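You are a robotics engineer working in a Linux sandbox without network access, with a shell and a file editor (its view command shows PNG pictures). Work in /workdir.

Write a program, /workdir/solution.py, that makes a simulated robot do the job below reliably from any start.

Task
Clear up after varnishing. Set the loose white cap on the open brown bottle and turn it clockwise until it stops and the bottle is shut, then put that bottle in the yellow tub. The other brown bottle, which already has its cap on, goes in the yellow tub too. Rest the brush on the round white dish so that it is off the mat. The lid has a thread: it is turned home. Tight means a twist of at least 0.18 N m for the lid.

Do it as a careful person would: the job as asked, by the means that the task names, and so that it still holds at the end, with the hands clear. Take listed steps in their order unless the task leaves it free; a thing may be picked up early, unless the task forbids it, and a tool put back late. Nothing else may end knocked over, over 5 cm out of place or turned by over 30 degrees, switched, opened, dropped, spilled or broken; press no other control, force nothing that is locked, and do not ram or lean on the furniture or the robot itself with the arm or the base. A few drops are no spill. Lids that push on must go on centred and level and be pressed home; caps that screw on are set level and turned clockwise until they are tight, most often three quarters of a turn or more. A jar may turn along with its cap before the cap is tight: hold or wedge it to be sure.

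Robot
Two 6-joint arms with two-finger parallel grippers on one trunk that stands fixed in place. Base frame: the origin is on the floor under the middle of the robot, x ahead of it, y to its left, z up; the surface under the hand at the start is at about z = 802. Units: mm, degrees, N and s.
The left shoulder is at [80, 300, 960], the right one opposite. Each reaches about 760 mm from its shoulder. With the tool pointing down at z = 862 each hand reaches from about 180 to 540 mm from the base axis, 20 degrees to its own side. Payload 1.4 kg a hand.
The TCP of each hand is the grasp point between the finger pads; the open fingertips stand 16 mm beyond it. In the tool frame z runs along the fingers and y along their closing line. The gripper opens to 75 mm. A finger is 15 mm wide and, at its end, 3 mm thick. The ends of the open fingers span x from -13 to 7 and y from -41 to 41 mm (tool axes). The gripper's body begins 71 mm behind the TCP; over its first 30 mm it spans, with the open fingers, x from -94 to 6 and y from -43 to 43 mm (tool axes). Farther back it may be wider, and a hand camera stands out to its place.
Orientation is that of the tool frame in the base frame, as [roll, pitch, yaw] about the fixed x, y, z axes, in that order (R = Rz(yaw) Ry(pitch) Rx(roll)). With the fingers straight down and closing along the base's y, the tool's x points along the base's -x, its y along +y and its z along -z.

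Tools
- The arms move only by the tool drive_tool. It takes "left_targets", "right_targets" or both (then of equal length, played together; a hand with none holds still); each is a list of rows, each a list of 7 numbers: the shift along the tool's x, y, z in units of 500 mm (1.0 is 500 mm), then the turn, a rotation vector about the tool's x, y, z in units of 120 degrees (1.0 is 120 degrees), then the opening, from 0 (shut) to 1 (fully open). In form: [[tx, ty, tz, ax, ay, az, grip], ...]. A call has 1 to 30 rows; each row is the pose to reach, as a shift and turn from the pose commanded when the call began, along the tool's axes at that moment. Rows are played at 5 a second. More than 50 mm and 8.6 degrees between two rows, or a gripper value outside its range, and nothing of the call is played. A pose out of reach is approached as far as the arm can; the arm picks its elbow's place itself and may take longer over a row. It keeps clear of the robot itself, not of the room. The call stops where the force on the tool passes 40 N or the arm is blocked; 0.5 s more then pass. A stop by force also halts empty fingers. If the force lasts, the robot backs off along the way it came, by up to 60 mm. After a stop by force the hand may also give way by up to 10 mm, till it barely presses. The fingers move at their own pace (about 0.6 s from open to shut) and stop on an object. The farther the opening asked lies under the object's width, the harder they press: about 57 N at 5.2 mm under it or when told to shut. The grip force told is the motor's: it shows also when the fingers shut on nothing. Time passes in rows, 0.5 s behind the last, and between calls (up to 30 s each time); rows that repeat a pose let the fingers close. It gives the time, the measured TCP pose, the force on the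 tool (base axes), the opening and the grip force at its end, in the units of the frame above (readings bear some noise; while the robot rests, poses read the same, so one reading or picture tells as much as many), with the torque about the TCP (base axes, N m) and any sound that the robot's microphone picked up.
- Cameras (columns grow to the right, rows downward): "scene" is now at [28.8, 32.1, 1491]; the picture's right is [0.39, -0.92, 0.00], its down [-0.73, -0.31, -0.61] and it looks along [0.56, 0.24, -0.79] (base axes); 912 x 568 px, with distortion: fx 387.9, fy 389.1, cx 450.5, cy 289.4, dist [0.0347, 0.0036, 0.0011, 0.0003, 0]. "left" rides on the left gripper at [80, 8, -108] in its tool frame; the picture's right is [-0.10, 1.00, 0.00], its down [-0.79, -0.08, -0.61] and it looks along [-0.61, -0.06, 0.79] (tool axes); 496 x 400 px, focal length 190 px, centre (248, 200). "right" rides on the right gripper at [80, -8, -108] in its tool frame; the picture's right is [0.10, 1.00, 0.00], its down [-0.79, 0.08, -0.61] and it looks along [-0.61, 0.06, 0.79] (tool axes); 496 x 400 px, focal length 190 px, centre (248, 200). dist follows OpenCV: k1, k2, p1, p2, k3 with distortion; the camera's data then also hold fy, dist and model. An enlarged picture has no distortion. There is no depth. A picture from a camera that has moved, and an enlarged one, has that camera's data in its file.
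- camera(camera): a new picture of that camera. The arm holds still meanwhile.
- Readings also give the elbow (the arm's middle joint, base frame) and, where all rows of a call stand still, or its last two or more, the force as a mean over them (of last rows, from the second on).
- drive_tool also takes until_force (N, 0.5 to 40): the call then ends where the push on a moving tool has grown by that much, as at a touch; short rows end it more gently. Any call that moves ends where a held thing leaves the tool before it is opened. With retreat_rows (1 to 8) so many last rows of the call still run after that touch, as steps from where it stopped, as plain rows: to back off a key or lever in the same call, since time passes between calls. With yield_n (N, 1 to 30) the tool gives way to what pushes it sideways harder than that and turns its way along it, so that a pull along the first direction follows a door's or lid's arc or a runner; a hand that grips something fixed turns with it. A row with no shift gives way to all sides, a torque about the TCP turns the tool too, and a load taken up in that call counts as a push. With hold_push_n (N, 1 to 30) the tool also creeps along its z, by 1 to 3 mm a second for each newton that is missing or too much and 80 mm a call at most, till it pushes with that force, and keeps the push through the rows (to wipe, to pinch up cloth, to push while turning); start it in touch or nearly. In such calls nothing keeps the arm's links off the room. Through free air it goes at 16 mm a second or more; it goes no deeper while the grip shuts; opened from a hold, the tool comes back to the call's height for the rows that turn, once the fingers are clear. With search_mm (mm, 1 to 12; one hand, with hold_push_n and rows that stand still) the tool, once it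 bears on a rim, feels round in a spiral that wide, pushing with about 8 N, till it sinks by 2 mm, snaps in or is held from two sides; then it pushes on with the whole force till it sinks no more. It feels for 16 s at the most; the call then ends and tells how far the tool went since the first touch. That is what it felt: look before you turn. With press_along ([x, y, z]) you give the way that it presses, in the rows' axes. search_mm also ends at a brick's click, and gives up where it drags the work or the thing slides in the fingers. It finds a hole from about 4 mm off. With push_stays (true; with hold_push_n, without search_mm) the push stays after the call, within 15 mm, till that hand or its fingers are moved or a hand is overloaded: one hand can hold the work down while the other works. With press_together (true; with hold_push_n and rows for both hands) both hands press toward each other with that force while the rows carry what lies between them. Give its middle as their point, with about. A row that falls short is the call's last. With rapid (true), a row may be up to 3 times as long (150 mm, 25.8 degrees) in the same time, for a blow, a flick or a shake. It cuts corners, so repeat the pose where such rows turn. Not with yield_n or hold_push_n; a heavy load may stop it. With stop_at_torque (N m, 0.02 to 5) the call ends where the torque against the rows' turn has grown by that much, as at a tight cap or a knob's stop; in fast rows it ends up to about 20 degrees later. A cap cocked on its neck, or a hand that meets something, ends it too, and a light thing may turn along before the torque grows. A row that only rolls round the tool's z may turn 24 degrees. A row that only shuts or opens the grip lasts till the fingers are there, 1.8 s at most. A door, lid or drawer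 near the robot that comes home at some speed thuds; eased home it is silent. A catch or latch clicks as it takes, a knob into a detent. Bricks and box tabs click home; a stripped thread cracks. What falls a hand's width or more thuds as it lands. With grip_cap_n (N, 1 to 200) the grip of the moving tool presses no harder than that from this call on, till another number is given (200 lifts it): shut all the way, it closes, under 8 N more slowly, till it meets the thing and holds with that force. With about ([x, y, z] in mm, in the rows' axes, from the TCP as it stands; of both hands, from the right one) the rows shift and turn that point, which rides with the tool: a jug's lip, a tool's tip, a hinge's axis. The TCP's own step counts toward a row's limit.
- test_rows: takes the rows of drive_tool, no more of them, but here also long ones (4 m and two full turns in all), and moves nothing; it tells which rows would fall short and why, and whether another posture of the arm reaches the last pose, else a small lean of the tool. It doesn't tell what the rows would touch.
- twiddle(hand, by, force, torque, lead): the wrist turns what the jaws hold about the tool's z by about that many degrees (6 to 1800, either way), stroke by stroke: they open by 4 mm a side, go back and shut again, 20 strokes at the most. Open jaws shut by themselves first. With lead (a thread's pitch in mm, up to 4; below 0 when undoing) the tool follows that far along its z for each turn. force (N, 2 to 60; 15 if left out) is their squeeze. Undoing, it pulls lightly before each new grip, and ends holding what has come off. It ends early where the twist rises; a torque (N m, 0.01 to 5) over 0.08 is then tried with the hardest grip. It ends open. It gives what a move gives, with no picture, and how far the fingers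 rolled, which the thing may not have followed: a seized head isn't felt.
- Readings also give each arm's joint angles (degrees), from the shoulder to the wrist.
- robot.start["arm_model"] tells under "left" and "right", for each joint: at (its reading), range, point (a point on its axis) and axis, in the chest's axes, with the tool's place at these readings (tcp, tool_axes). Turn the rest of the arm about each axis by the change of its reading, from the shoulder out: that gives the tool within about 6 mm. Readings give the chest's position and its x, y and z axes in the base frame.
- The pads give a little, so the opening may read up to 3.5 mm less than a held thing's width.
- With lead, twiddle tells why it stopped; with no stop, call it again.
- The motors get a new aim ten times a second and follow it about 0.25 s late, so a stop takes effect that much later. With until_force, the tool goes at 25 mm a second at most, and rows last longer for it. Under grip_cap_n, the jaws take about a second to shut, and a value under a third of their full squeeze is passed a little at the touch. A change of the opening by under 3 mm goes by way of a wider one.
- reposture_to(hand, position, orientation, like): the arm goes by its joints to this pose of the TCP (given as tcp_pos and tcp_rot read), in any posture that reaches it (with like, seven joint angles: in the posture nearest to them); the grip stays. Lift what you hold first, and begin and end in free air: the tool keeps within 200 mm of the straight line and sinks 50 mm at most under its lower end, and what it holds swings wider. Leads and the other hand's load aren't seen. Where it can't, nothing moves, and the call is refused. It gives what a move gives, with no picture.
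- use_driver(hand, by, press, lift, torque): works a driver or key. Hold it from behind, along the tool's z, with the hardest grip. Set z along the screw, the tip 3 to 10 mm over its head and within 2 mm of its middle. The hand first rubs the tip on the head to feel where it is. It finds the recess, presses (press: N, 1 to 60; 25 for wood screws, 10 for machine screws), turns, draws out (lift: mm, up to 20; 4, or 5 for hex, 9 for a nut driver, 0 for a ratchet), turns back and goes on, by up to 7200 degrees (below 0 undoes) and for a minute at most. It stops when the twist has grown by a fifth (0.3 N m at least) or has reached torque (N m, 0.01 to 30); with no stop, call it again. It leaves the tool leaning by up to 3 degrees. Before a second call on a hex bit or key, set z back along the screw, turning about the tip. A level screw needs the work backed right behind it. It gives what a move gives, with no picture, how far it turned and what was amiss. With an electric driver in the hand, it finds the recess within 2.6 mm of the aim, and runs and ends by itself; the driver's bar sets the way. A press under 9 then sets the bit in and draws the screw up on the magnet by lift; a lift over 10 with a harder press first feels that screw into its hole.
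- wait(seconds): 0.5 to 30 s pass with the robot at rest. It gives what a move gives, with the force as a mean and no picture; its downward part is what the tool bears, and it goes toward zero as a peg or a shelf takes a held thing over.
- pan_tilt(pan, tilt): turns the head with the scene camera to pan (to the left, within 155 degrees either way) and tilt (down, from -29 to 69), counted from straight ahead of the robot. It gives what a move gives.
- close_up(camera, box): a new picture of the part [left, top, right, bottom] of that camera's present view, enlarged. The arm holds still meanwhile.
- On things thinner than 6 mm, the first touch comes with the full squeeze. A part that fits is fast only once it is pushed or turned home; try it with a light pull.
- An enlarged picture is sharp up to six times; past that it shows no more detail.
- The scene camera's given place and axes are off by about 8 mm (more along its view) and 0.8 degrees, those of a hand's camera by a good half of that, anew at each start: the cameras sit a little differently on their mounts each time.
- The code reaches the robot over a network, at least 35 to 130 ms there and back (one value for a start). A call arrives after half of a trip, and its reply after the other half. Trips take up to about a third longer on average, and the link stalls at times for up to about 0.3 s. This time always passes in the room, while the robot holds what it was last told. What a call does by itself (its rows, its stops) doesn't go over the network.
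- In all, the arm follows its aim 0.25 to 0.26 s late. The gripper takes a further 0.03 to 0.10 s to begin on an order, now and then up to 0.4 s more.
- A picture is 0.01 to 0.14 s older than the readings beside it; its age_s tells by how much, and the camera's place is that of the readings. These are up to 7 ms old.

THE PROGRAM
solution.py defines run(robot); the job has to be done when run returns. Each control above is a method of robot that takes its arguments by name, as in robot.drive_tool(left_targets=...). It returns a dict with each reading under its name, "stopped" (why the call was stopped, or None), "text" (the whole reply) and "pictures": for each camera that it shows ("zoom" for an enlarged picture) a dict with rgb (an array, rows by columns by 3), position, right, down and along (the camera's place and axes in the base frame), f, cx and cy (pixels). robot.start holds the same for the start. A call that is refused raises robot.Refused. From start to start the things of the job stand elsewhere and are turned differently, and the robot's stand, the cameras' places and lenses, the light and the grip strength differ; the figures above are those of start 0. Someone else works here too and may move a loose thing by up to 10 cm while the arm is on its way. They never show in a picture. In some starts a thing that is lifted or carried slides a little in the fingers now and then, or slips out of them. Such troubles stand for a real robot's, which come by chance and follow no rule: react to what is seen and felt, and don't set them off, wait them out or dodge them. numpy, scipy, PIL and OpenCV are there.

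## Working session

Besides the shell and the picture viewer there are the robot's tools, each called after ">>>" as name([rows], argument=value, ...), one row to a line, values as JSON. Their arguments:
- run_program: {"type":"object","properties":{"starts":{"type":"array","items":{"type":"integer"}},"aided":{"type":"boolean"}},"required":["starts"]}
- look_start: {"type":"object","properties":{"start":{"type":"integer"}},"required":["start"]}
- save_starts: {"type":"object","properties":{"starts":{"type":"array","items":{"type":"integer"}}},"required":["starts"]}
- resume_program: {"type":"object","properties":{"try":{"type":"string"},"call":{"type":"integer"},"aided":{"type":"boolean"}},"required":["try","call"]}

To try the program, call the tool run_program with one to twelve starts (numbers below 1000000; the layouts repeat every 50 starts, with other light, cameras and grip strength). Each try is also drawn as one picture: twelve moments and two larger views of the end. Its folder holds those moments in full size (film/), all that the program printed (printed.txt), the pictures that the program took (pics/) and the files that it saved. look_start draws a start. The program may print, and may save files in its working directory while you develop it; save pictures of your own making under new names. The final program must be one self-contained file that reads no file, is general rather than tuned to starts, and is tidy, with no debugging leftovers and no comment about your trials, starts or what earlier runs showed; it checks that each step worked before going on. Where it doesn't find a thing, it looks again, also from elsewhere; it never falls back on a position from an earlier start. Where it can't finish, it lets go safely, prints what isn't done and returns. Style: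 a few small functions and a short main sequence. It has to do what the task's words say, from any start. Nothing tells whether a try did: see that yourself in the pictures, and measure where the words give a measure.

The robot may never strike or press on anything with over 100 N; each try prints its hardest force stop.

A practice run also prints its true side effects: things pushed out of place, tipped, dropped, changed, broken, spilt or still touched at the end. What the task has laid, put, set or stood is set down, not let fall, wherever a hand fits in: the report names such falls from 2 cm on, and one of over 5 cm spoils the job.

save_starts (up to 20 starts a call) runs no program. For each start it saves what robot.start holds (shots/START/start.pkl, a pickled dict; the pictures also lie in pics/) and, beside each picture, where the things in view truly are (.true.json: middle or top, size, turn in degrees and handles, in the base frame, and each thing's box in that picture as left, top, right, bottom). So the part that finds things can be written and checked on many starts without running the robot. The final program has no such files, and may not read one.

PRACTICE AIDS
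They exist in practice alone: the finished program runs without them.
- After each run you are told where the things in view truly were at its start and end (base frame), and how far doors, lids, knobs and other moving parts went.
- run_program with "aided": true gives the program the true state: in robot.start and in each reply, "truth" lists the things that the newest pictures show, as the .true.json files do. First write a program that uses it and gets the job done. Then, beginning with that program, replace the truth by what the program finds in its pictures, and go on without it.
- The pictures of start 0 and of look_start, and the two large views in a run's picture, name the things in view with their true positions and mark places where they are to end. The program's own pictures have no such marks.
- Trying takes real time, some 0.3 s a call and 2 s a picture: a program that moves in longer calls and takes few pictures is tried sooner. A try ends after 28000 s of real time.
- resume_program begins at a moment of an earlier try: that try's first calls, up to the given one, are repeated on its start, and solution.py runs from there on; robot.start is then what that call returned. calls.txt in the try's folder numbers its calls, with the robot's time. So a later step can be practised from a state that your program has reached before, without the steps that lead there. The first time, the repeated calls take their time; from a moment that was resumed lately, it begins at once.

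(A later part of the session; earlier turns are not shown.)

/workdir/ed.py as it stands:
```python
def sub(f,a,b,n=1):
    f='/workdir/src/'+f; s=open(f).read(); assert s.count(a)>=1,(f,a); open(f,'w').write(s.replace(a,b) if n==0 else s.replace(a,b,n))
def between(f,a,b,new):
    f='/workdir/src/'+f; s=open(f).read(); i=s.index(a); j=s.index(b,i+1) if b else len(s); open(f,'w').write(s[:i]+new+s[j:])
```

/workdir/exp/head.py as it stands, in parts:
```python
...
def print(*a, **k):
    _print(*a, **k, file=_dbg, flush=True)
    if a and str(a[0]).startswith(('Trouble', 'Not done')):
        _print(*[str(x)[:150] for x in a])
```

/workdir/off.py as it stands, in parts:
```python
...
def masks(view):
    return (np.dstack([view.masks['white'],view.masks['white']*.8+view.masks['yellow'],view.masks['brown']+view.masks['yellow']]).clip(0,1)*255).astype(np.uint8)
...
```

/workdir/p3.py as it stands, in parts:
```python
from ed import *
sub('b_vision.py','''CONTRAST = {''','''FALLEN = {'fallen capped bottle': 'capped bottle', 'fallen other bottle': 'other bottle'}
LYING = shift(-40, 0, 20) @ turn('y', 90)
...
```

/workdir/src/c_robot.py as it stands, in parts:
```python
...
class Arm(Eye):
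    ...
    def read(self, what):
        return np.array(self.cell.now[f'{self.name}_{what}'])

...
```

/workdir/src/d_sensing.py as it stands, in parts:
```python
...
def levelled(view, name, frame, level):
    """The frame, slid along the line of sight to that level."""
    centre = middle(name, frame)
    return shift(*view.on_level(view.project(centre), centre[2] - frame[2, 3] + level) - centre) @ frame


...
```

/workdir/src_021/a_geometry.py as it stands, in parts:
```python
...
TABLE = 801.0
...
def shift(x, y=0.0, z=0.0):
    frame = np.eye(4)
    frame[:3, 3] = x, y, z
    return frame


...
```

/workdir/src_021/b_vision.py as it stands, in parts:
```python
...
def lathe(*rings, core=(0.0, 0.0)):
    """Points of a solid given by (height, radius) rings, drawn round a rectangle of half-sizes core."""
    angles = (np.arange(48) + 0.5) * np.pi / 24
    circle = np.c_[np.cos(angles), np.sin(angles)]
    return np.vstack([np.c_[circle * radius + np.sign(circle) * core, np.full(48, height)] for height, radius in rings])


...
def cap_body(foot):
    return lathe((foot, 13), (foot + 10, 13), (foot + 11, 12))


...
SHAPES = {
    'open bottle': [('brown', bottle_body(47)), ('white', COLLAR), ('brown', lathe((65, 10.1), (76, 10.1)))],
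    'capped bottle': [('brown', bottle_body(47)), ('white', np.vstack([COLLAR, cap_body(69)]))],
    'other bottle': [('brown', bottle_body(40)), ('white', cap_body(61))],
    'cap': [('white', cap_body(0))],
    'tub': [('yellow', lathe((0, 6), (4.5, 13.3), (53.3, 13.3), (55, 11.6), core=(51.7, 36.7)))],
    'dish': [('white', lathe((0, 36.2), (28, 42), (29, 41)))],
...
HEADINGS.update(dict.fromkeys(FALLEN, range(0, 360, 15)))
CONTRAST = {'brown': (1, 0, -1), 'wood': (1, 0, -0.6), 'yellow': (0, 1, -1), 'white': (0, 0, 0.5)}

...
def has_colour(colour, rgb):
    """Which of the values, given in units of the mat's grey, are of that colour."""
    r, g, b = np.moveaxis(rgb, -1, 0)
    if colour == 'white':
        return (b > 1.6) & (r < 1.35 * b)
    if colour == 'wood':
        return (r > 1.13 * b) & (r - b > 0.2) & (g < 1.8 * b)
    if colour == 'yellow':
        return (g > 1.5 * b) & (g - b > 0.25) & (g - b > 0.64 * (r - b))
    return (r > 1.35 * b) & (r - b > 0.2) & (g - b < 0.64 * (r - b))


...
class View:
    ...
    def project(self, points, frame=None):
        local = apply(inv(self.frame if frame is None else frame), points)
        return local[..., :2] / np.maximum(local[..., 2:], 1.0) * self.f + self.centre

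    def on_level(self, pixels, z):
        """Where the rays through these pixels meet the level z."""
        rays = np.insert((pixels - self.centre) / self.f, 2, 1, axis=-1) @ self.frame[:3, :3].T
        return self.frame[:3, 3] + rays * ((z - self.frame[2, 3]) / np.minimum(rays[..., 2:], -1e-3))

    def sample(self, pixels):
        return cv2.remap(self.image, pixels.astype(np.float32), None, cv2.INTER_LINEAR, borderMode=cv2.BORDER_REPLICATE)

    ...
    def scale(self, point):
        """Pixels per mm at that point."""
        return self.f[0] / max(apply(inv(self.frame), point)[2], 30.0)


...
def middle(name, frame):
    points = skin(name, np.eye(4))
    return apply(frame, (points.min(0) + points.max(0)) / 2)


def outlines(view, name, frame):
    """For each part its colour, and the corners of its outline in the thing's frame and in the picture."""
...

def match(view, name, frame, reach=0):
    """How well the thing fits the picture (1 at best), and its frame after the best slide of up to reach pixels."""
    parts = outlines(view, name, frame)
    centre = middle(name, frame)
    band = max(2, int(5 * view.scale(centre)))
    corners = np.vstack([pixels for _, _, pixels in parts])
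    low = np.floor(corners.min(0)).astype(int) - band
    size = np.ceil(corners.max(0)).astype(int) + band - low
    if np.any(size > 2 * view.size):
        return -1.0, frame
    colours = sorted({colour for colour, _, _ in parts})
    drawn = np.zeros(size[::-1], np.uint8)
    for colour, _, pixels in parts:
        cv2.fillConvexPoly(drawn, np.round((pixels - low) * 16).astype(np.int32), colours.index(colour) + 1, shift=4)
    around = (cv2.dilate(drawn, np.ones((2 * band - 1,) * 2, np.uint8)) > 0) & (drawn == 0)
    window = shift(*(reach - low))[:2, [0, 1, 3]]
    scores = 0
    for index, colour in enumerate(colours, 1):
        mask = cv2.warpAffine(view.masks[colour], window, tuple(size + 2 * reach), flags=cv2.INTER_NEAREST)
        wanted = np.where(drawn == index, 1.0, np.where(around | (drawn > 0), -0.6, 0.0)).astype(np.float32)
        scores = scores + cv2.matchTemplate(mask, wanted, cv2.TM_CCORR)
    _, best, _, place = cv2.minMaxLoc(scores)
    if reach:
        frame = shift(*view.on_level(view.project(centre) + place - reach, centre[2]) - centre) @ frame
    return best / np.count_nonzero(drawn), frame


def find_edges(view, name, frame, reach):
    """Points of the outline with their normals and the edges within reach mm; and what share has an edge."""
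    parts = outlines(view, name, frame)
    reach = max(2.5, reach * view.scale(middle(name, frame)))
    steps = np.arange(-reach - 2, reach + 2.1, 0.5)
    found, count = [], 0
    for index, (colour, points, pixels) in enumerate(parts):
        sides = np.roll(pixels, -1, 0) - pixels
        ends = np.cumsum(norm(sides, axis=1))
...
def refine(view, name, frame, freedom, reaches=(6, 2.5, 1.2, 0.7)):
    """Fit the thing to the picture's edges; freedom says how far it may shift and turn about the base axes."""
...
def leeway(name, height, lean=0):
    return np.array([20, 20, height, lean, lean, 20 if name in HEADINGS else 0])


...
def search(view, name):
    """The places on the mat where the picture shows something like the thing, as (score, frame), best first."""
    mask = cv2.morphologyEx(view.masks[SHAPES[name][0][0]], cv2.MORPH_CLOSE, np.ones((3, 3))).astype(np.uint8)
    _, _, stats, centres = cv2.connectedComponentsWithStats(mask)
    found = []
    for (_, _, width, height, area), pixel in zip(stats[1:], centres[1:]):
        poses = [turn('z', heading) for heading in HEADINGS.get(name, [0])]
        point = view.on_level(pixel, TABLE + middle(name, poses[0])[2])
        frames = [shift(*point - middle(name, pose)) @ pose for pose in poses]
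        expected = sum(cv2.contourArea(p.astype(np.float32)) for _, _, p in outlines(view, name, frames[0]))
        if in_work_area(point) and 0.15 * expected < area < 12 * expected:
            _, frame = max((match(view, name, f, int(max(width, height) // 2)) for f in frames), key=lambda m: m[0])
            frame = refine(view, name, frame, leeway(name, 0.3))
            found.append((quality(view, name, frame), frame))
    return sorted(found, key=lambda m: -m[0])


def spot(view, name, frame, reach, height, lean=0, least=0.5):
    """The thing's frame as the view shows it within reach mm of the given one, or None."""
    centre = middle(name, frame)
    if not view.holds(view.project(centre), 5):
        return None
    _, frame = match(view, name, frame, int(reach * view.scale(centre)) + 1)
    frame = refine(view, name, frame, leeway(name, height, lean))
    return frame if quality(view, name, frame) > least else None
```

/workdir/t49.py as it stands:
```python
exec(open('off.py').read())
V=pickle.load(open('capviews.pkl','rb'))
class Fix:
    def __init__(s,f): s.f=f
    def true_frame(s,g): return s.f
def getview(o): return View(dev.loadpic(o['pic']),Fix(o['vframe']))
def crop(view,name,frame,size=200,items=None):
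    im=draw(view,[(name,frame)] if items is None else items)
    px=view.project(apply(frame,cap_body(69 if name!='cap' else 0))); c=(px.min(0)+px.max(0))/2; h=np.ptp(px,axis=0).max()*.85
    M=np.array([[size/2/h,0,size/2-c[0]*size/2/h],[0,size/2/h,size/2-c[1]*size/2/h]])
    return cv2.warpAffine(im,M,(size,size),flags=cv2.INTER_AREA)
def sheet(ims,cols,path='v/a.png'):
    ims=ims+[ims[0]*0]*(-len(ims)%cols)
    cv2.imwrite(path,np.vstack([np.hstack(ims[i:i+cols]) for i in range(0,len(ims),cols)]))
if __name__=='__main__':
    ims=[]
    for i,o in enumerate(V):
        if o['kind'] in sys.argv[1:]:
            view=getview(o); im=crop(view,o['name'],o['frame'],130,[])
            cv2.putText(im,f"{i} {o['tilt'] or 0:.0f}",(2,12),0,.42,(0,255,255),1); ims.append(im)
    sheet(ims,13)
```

View /workdir/v/a.png

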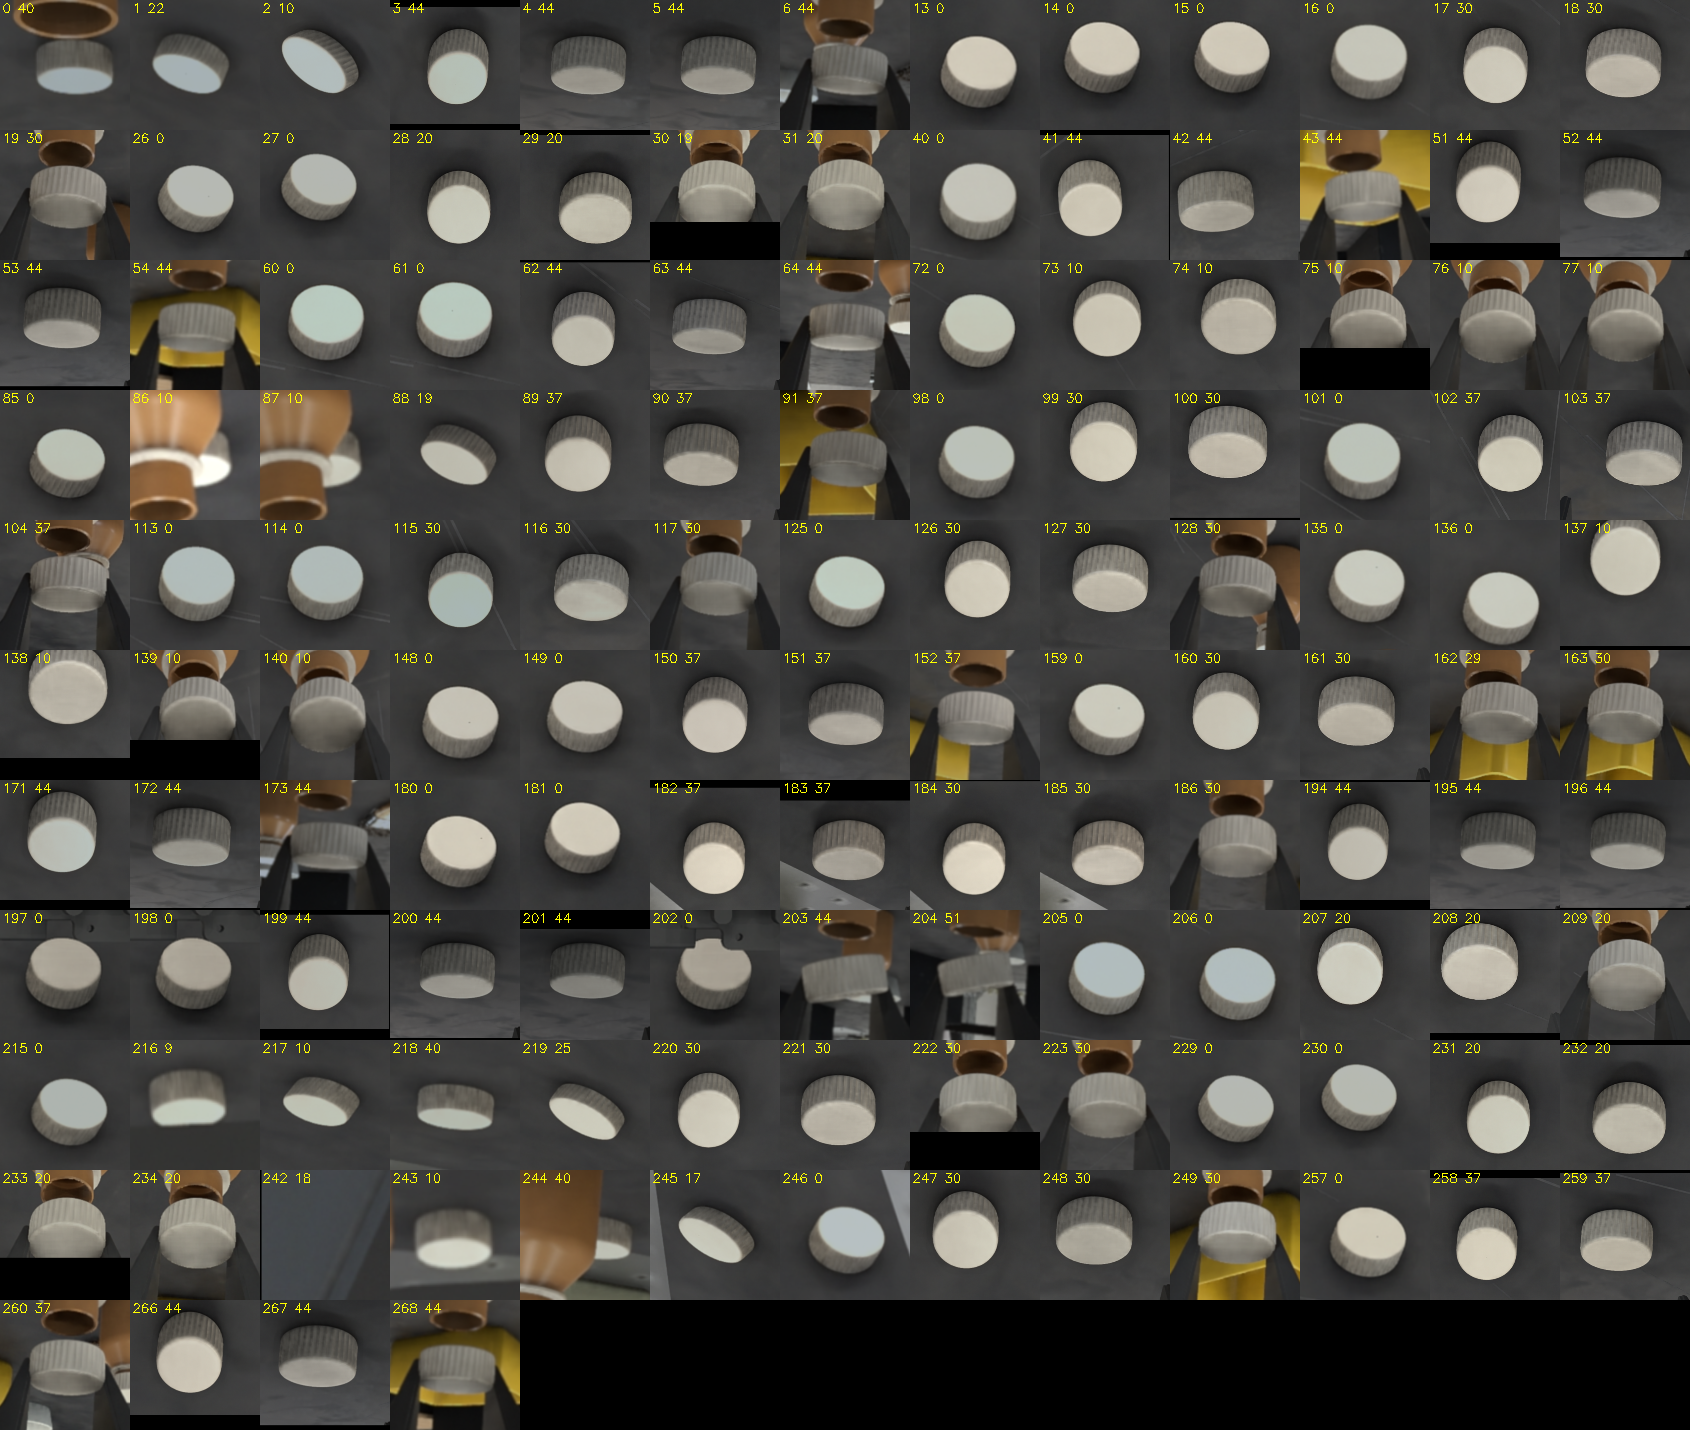

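```bash
cd /workdir && sed -i 's/h=np.ptp(px,axis=0).max()\*.85/h=np.ptp(px,axis=0).max()*(.85 if name=="cap" else 1.2)/' t49.py && python3 t49.py take hang
```

```text
(no output)
```

View /workdir/v/a.png

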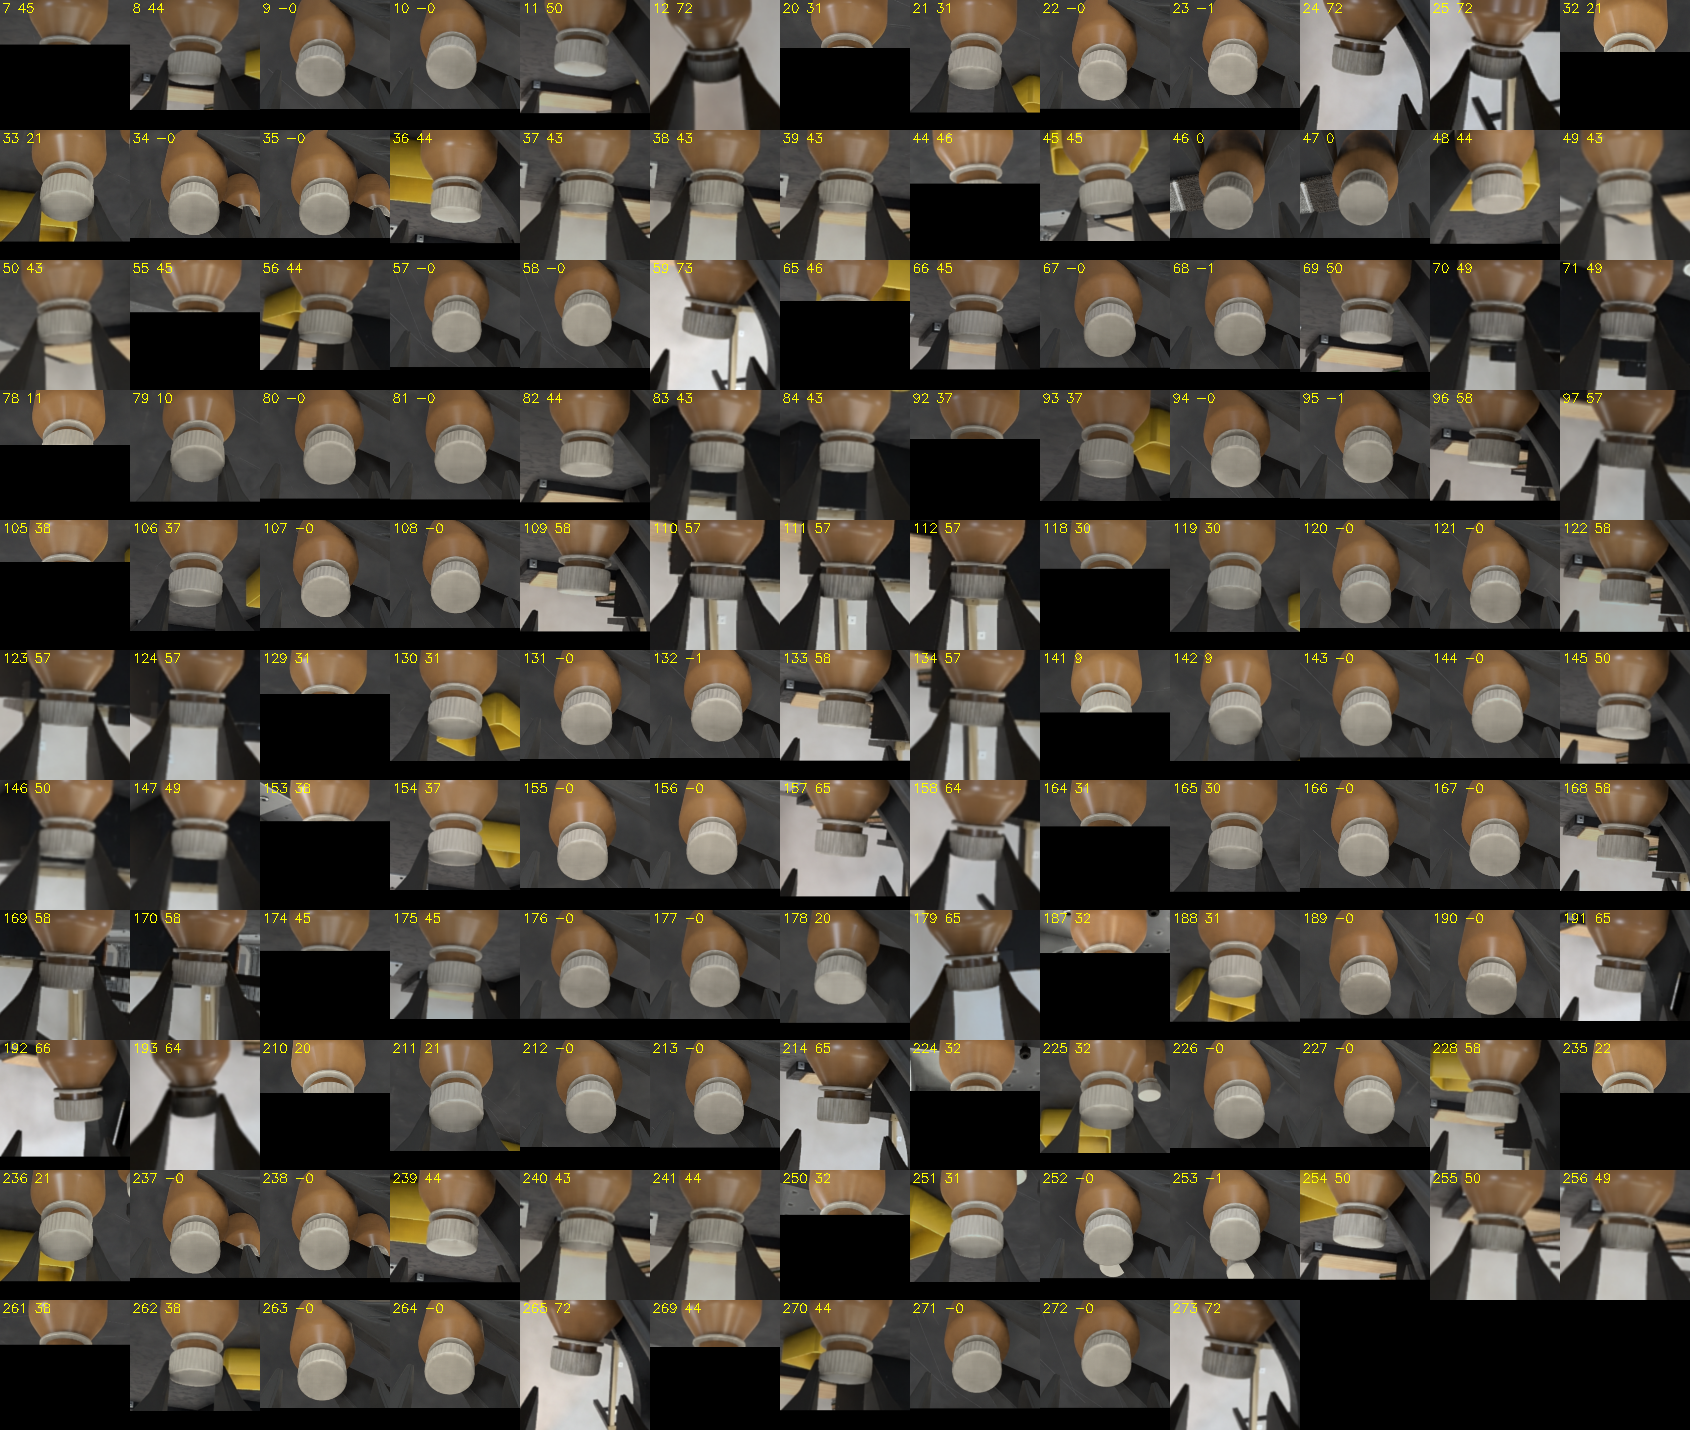

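```bash
cd /workdir && python3 - <<'E'
from ed import *
sub('b_vision.py',"""    'cap': [('white', cap_body(0))],
""","""    'cap': [('grey', cap_body(0)), ('white', lathe((10.4, 12.6), (11, 12)))],
    'held cap': [('white', cap_body(0))],
""")
sub('b_vision.py',"CONTRAST = {'brown': (1, 0, -1), 'wood': (1, 0, -0.6), 'yellow': (0, 1, -1), 'white': (0, 0, 0.5)}",
"CONTRAST = {'grey': (0, 0, 0.5), 'white': (0, 0, 0.5), 'brown': (1, 0, -1), 'wood': (1, 0, -0.6), 'yellow': (0, 1, -1)}\nLABELS = {colour: label for label, colour in enumerate(CONTRAST, 1)}")
sub('b_vision.py',"""    if colour == 'white':
""","""    if colour == 'grey':
        return (b > 1.1) & (b < 2.8) & (r < 1.35 * b)
    if colour == 'white':
""")
between('b_vision.py',"    def on_level(self","    def sample",'''    def rays(self, pixels):
        return np.insert((pixels - self.centre) / self.f, 2, 1, axis=-1) @ self.frame[:3, :3].T

    def on_level(self, pixels, z):
        """Where the rays through these pixels meet the level z."""
        rays = self.rays(pixels)
        return self.frame[:3, 3] + rays * ((z - self.frame[2, 3]) / np.minimum(rays[..., 2:], -1e-3))

    def slide(self, point, pixels, height):
        """The least shift that moves the point by these pixels, with height mm upward counted as 20 mm sideways."""
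        ray, sight = self.rays(self.project(point) + pixels), point - self.frame[:3, 3]
        weighed = ray * (1, 1, (20 / height) ** 2)
        return ray * (weighed @ sight) / (weighed @ ray) - sight

''')
between('b_vision.py',"def match(view","def find_edges",'''def match(view, name, frame, reach=0, height=0.01):
    """How well the thing fits the picture (1 at best), and its frame after the best slide of up to reach pixels.

    Grey parts count for nothing here, since they may look like the mat.
    """
    parts = outlines(view, name, frame)
    centre = middle(name, frame)
    band = max(2, int(5 * view.scale(centre)))
    corners = np.vstack([pixels for _, _, pixels in parts])
    low = np.floor(corners.min(0)).astype(int) - band
    size = np.ceil(corners.max(0)).astype(int) + band - low
    if np.any(size > 2 * view.size):
        return -1.0, frame
    drawn = np.zeros(size[::-1], np.uint8)
    for colour, _, pixels in parts:
        cv2.fillConvexPoly(drawn, np.round((pixels - low) * 16).astype(np.int32), LABELS[colour], shift=4)
    telling = (cv2.dilate(drawn, np.ones((2 * band - 1,) * 2, np.uint8)) > 0) & (drawn != LABELS['grey'])
    window = shift(*(reach - low))[:2, [0, 1, 3]]
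    scores = 0
    for colour in {colour for colour, _, _ in parts} - {'grey'}:
        mask = cv2.warpAffine(view.masks[colour], window, tuple(size + 2 * reach), flags=cv2.INTER_NEAREST)
        wanted = np.where(drawn == LABELS[colour], 1.0, -0.6 * telling).astype(np.float32)
        scores = scores + cv2.matchTemplate(mask, wanted, cv2.TM_CCORR)
    _, best, _, place = cv2.minMaxLoc(scores)
    frame = shift(*view.slide(centre, np.subtract(place, reach), height)) @ frame
    return best / np.count_nonzero(drawn * telling), frame


''')
sub('b_vision.py',"""    mask = cv2.morphologyEx(view.masks[SHAPES[name][0][0]], cv2.MORPH_CLOSE, np.ones((3, 3))).astype(np.uint8)
""","""    colour = next(colour for colour, _ in SHAPES[name] if colour != 'grey')
    mask = cv2.morphologyEx(view.masks[colour], cv2.MORPH_CLOSE, np.ones((3, 3))).astype(np.uint8)
""")
sub('b_vision.py',"int(reach * view.scale(centre)) + 1)","int(reach * view.scale(centre)) + 1, height)")
E
cat > t50.py <<'E'
exec(open('t49.py').read().split("if __name__")[0])
rng=np.random.default_rng(0); ims=[]
for i,o in enumerate(V):
    if o['kind']!='mat': continue
    view=getview(o); far=norm((o['frame']-view.frame)[:3,3])>250; res={}
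    for name in('held cap','cap'):
        R=[]
        for k in range(3):
            f=shift(*rng.uniform(-4,4,2),0)@o['frame']; h=8 if far else 3
            f=refine(view,name,match(view,name,f,int(10*view.scale(f[:3,3])),.3 if far else 3)[1],leeway(name,h)); q=(match(view,name,f)[0],find_edges(view,name,f,1.5)[1]); g=f
            if far: f=levelled(view,name,f,TABLE)
            R.append([*(f-o['frame'])[:3,3],*q])
        R=np.array(R); res[name]=R
    a,b=res['held cap'],res['cap']
    print(i,o['d'][5:],o['cam'][0],'far' if far else 'near',f"{o['tilt'] or 0:.0f}",'old',a.mean(0),f'{np.ptp(a[:,:3],axis=0).max():.1f}','new',b.mean(0),f'{np.ptp(b[:,:3],axis=0).max():.1f}')
    im=crop(view,'cap',g,160); cv2.putText(im,f"{i} {min(q):.2f}",(2,12),0,.42,(0,255,255),1); ims.append(im)
sheet(ims,11)
E
python3 t50.py
```

```text
0 020_start1 l far 40 old [2.97 1.33 0.   0.43 0.81] 0.0 new [2.91 1.41 0.   0.97 0.79] 0.1
1 020_start1 r far 22 old [ 0.04 -1.86  0.    0.57  0.84] 0.0 new [-0.01 -1.84  0.    0.99  0.86] 0.0
2 020_start1 r far 10 old [ 1.15 -1.98  0.    0.7   0.78] 0.0 new [ 1.17 -1.97  0.    1.    0.75] 0.0
3 020_start1 r near 44 old [ 1.33  1.64 -1.5   0.69  0.89] 0.0 new [ 1.17  1.58 -1.27  1.    0.84] 0.1
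4 020_start1 r near 44 old [ 1.78  1.56 -1.12  0.43  0.75] 0.1 new [ 1.87  1.67 -1.14  0.99  0.84] 0.0
5 020_start1 r near 44 old [ 1.34  1.44 -0.94  0.43  0.73] 1.0 new [ 1.69  1.62 -1.04  0.99  0.82] 0.2
13 020_start14 s far 0 old [-3.07 -0.72  0.    0.72  0.88] 0.0 new [-3.05 -0.75  0.    1.    0.91] 0.0
14 020_start14 s far 0 old [3.79 0.82 0.   0.71 0.85] 0.0 new [3.79 0.8  0.   1.   0.9 ] 0.0
15 020_start14 s far 0 old [ 9.56 -1.39  0.    0.68  0.59] 8.5 new [3.89 0.85 0.   1.   0.87] 0.0
16 020_start2 s far 0 old [ 1.64 -1.42  0.    0.79  0.97] 0.0 new [ 1.71 -1.42  0.    1.    0.85] 0.0
17 020_start2 r near 30 old [ 1.96  0.53 -2.76  0.93  1.  ] 0.0 new [ 1.92  0.52 -2.62  1.    0.79] 0.1
18 020_start2 r near 30 old [ 1.54 -0.36 -1.93  0.93  0.99] 0.1 new [ 2.08 -0.17 -2.36  0.99  0.89] 0.0
26 020_start24 s far 0 old [-1.63  0.26  0.    0.78  0.99] 0.0 new [-1.61  0.24  0.    1.    0.85] 0.0
27 020_start24 s far 0 old [4.16 1.64 0.   0.77 0.98] 0.0 new [4.16 1.6  0.   1.   0.9 ] 0.0
28 020_start24 r near 20 old [ 6.15  1.81 -2.38  0.86  0.94] 0.0 new [ 5.93  1.78 -1.85  1.    0.8 ] 0.1
29 020_start24 r near 20 old [ 7.26  3.87 -1.72  0.79  0.94] 0.0 new [ 7.29  3.87 -1.72  1.    0.87] 0.2
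40 020_start32 s far 0 old [-2.69 -0.79  0.    0.87  0.98] 0.0 new [-2.73 -0.75  0.    1.    0.83] 0.0
41 020_start32 l near 44 old [-4.52 -4.61  0.28  0.96  1.  ] 0.0 new [-4.52 -4.62  0.31  1.    0.71] 0.1
42 020_start32 l near 44 old [-4.64 -5.09  1.34  0.83  1.  ] 0.0 new [-4.39 -5.3   1.18  0.99  0.84] 0.1
51 020_start39 r near 44 old [-2.63 -4.69 -1.83  0.67  0.74] 0.0 new [-2.7  -4.71 -1.71  1.    0.85] 0.0
52 020_start39 r near 44 old [-1.16 -1.64 -2.03  0.42  0.59] 0.6 new [-2.14 -2.01 -1.56  0.98  0.74] 0.2
53 020_start39 r near 44 old [-1.27 -1.72 -1.86  0.43  0.6 ] 0.2 new [-1.74 -1.9  -1.63  0.99  0.73] 0.2
60 020_start4 s far 0 old [ 1.27 -0.34  0.    0.8   0.97] 0.0 new [ 1.26 -0.29  0.    1.    0.87] 0.0
61 020_start4 s far 0 old [2.46 0.17 0.   0.81 0.98] 0.0 new [2.44 0.2  0.   1.   0.87] 0.1
62 020_start4 r near 44 old [ 3.78  0.37 -1.97  0.74  0.98] 0.0 new [ 3.89  0.39 -2.06  1.    0.86] 0.2
63 020_start4 r near 44 old [ 4.38 -0.84 -1.02  0.47  0.88] 0.1 new [ 4.89 -0.63 -1.24  0.99  0.85] 0.3
72 020_start5 s far 0 old [-2.36 -0.3   0.    0.82  1.  ] 0.0 new [-2.33 -0.31  0.    1.    0.86] 0.0
73 020_start5 r near 10 old [-0.58  0.27 -4.68  0.92  0.97] 0.0 new [-2.09 -0.16 -1.9   1.    0.79] 0.4
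74 020_start5 r near 10 old [-0.85  0.6  -4.1   0.94  0.98] 0.0 new [-0.91  0.56 -3.98  1.    0.85] 0.3
85 020_start6 s far 0 old [ 4.54 -4.52  0.    0.66  0.5 ] 0.0 new [-3.93  0.08  0.    1.    0.89] 0.0
86 020_start6 l far 10 old [-0.49 -1.53  0.    0.45  0.35] 0.1 new [-0.79 -0.96  0.    0.54  0.25] 0.1
87 020_start6 l far 10 old [-0.45 -1.54  0.    0.38  0.39] 0.1 new [-0.6  -1.2   0.    0.56  0.39] 0.0
88 020_start6 r far 19 old [-1.47  0.97  0.    0.6   0.71] 0.0 new [-1.5   0.98  0.    0.99  0.86] 0.0
89 020_start6 r near 37 old [ 0.41 -3.2  -1.87  0.67  0.78] 0.1 new [ 0.76 -3.26 -2.21  1.    0.85] 0.1
90 020_start6 r near 37 old [ 1.33 -5.45 -1.23  0.5   0.85] 0.0 new [ 2.01 -5.57 -1.6   0.99  0.91] 0.1
98 020_start7 s far 0 old [-3.1  -0.02  0.    0.77  0.97] 0.0 new [-3.06 -0.01  0.    1.    0.9 ] 0.0
99 020_start7 r near 30 old [-3.9  -1.3  -2.45  0.94  0.99] 0.0 new [-3.66 -1.3  -2.71  1.    0.8 ] 0.2
100 020_start7 r near 30 old [-4.42 -3.15 -2.01  0.95  0.99] 0.0 new [-4.14 -3.2  -2.22  0.99  0.87] 0.2
101 020_start7 s far 0 old [-2.53  1.27  0.    0.81  0.99] 0.0 new [-2.51  1.31  0.    1.    0.8 ] 0.0
102 020_start7 r near 37 old [-4.2   4.21 -1.9   0.87  1.  ] 0.0 new [-4.03  4.38 -2.14  1.    0.82] 0.2
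103 020_start7 r near 37 old [-4.89  3.99 -0.95  0.79  0.99] 0.1 new [-4.48  4.4  -1.29  0.99  0.88] 0.4
113 020_start8 s far 0 old [ 0.68 -0.55  0.    0.79  0.98] 0.0 new [ 0.73 -0.54  0.    1.    0.89] 0.0
114 020_start8 s far 0 old [ 1.11 -0.1   0.    0.78  0.94] 0.0 new [ 1.14 -0.09  0.    1.    0.87] 0.0
115 020_start8 r near 30 old [ 0.84  4.   -2.09  0.8   0.99] 0.0 new [ 0.8   3.99 -1.99  1.    0.83] 0.3
116 020_start8 r near 30 old [ 0.81  3.69 -1.56  0.82  0.99] 0.1 new [ 0.66  3.56 -1.42  0.99  0.86] 0.1
125 020_start9 s far 0 old [-3.   -0.07  0.    0.89  1.  ] 0.0 new [-3.11 -0.01  0.    1.    0.85] 0.1
126 020_start9 r near 30 old [ 0.01  0.55 -3.77  0.93  1.  ] 0.0 new [ 0.06  0.54 -3.76  1.    0.77] 0.1
127 020_start9 r near 30 old [ 0.08  1.39 -3.11  0.94  1.  ] 0.0 new [ 0.61  1.39 -3.5   0.99  0.86] 0.1
135 021_start10 s far 0 old [-0.29 -0.43  0.    0.88  0.96] 0.0 new [-0.28 -0.42  0.    1.    0.83] 0.0
136 021_start10 s far 0 old [-10.56  -0.15   0.     0.87   0.97] 0.0 new [-10.54  -0.16   0.     1.     0.78] 0.0
137 021_start10 r near 10 old [-9.   -3.55 -4.49  0.97  0.99] 0.0 new [-10.4   -3.98  -1.41   1.     0.68] 0.1
138 021_start10 r near 10 old [-9.8  -2.96 -4.53  0.98  1.  ] 0.0 new [-10.08  -3.09  -4.04   1.     0.76] 0.0
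148 021_start11 s far 0 old [-3.34 -1.42  0.    0.79  0.98] 0.0 new [-3.32 -1.4   0.    1.    0.87] 0.0
149 021_start11 s far 0 old [-0.57  0.3   0.    0.79  1.  ] 0.0 new [-0.57  0.26  0.    1.    0.83] 0.0
150 021_start11 r near 37 old [ 1.48  0.68 -2.13  0.72  0.85] 0.0 new [ 1.43  0.64 -2.02  1.    0.84] 0.1
151 021_start11 r near 37 old [ 1.53  1.11 -1.57  0.51  0.72] 0.1 new [ 2.66  2.06 -2.35  0.99  0.86] 0.3
159 021_start12 s far 0 old [-2.   -0.16  0.    0.77  0.97] 0.0 new [-2.01 -0.14  0.    1.    0.9 ] 0.0
160 021_start12 r near 30 old [-0.33 -3.88 -1.52  0.87  1.  ] 0.0 new [-0.3  -3.91 -1.48  1.    0.82] 0.5
161 021_start12 r near 30 old [-0.61 -3.38 -0.97  0.85  1.  ] 0.0 new [ 0.04 -3.33 -1.43  0.99  0.87] 0.1
171 021_start13 r near 44 old [-3.43 -2.98 -1.79  0.72  0.74] 0.1 new [-3.44 -2.95 -1.76  1.    0.82] 0.1
172 021_start13 r near 44 old [-2.18 -2.28 -1.81  0.41  0.62] 0.3 new [-2.68 -2.49 -1.61  0.98  0.71] 0.2
180 021_start14 s far 0 old [-2.94 -0.72  0.    0.72  0.85] 0.0 new [-2.91 -0.73  0.    1.    0.89] 0.0
181 021_start14 s far 0 old [3.56 0.73 0.   0.71 0.81] 0.0 new [3.57 0.72 0.   1.   0.86] 0.0
182 021_start14 r near 37 old [ 5.36 -5.5  -1.88  0.91  0.99] 0.1 new [ 5.3  -5.52 -1.83  1.    0.77] 0.0
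183 021_start14 r near 37 old [ 5.61 -3.48 -1.77  0.52  0.88] 0.2 new [ 5.47 -3.33 -1.64  0.84  0.83] 0.1
184 021_start14 r near 30 old [ 5.84 -5.93 -2.84  0.92  0.99] 0.0 new [ 5.58 -5.74 -2.38  1.    0.78] 0.1
185 021_start14 r near 30 old [ 6.23 -4.4  -2.25  0.82  0.95] 0.1 new [ 6.44 -4.58 -2.45  0.98  0.81] 0.1
194 021_start15 r near 44 old [ 1.41 -3.2  -2.94  0.66  0.72] 0.0 new [ 1.19 -3.24 -2.64  1.    0.81] 0.2
195 021_start15 r near 44 old [ 0.31  0.72 -2.09  0.39  0.58] 0.2 new [ 1.53  0.99 -2.35  0.97  0.75] 0.2
196 021_start15 r near 44 old [ 1.59  0.82 -2.39  0.4   0.62] 0.1 new [ 1.36  0.93 -2.24  0.97  0.73] 0.4
197 021_start15 s far 0 old [10.12 -2.48  0.    0.65  0.51] 0.1 new [0.93 0.55 0.   1.   0.91] 0.0
198 021_start15 s far 0 old [0.95 0.56 0.   0.66 0.81] 0.0 new [0.96 0.52 0.   0.99 0.86] 0.0
199 021_start15 r near 44 old [ 1.42 -3.05 -2.84  0.66  0.72] 0.0 new [ 1.37 -3.03 -2.73  1.    0.73] 0.1
200 021_start15 r near 44 old [ 1.89  0.68 -2.54  0.38  0.59] 0.2 new [ 1.64  0.73 -2.41  0.97  0.74] 0.5
201 021_start15 r near 44 old [-1.77  0.19 -1.49  0.34  0.48] 0.0 new [ 1.92  0.72 -2.51  0.93  0.58] 0.3
202 021_start15 s far 0 old [ 9.86 -2.46  0.    0.62  0.48] 0.0 new [0.77 0.47 0.   0.94 0.82] 0.0
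205 021_start17 s far 0 old [-1.38 -0.3   0.    0.87  1.  ] 0.0 new [-1.33 -0.29  0.    1.    0.86] 0.0
206 021_start17 s far 0 old [-3.88 -0.19  0.    0.85  1.  ] 0.0 new [-3.88 -0.17  0.    1.    0.86] 0.1
207 021_start17 r near 20 old [-2.46 -5.98 -4.21  0.98  1.  ] 0.0 new [-4.58 -5.36 -0.72  1.    0.72] 0.1
208 021_start17 r near 20 old [-3.95 -4.9  -3.44  0.98  1.  ] 0.0 new [-6.03 -4.42 -1.64  1.    0.73] 0.3
215 021_start20 s far 0 old [ 4.88 -6.22  0.    0.64  0.49] 0.1 new [-3.42 -0.65  0.    1.    0.86] 0.0
216 021_start20 l far 9 old [-3.82  4.79  0.    0.54  0.78] 0.1 new [-3.92  5.07  0.    0.9   0.74] 0.3
217 021_start20 l far 10 old [-3.21 -0.12  0.    0.55  0.92] 0.0 new [-3.2   0.01  0.    0.99  0.9 ] 0.1
218 021_start20 l far 40 old [ 0.91 -1.78  0.    0.46  0.98] 0.0 new [ 0.84 -1.69  0.    0.99  0.87] 0.0
219 021_start20 r far 25 old [ 4.57 -0.11  0.    0.62  0.96] 0.0 new [ 4.59 -0.13  0.    0.99  0.88] 0.0
220 021_start20 r near 30 old [ 2.38 -3.32 -1.27  0.85  1.  ] 0.0 new [ 2.28 -3.32 -1.03  1.    0.81] 0.1
221 021_start20 r near 30 old [ 3.34 -3.08 -0.9   0.83  1.  ] 0.0 new [ 3.55 -3.1  -1.07  1.    0.89] 0.1
229 021_start24 s far 0 old [-1.59  0.2   0.    0.77  0.99] 0.0 new [-1.59  0.16  0.    1.    0.91] 0.0
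230 021_start24 s far 0 old [3.87 1.64 0.   0.78 0.99] 0.0 new [3.9  1.61 0.   1.   0.91] 0.0
231 021_start24 r near 20 old [ 5.98  1.6  -2.17  0.86  0.98] 0.0 new [ 5.59  1.57 -1.34  1.    0.75] 0.4
232 021_start24 r near 20 old [ 6.98  1.78 -1.26  0.79  0.9 ] 0.0 new [ 7.    1.75 -1.26  1.    0.85] 0.2
242 021_start26 l far 18 old [-22.92  14.56   0.     0.     0.  ] 5.7 new [-23.03  13.08   0.     0.     0.  ] 3.3
243 021_start26 l far 10 old [-0.14 -3.11  0.    0.54  0.85] 0.0 new [-0.19 -2.93  0.    0.86  0.79] 0.1
244 021_start26 l far 40 old [3.53 0.01 0.   0.21 0.38] 0.0 new [3.59 0.16 0.   0.47 0.39] 0.0
245 021_start26 r far 17 old [-1.07  0.4   0.    0.61  0.85] 0.0 new [-1.06  0.43  0.    1.    0.88] 0.0
246 021_start26 s far 0 old [-2.4   0.15  0.    0.71  0.97] 0.0 new [-2.48  0.19  0.    1.    0.88] 0.1
247 021_start26 r near 30 old [-0.3  -4.17 -2.2   0.77  1.  ] 0.0 new [-0.35 -4.21 -2.04  1.    0.81] 0.2
248 021_start26 r near 30 old [ 0.44 -4.04 -1.84  0.62  1.  ] 0.0 new [ 0.55 -4.03 -1.93  0.99  0.84] 0.2
257 021_start3 s far 0 old [-3.26 -0.43  0.    0.85  0.97] 0.0 new [-3.28 -0.42  0.    1.    0.86] 0.0
258 021_start3 r near 37 old [ 6.25 -3.1  -2.45  0.95  1.  ] 0.0 new [ 6.25 -3.09 -2.41  1.    0.81] 0.0
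259 021_start3 r near 37 old [ 7.42 -2.34 -2.11  0.9   0.97] 0.0 new [ 7.74 -2.2  -2.32  0.99  0.8 ] 0.3
266 021_start39 r near 44 old [-3.61 -4.07 -1.03  0.66  0.71] 0.0 new [-3.7  -4.07 -0.89  1.    0.85] 0.3
267 021_start39 r near 44 old [-2.95 -3.94 -1.35  0.43  0.62] 0.4 new [-3.05 -3.92 -1.28  0.99  0.68] 0.0
```

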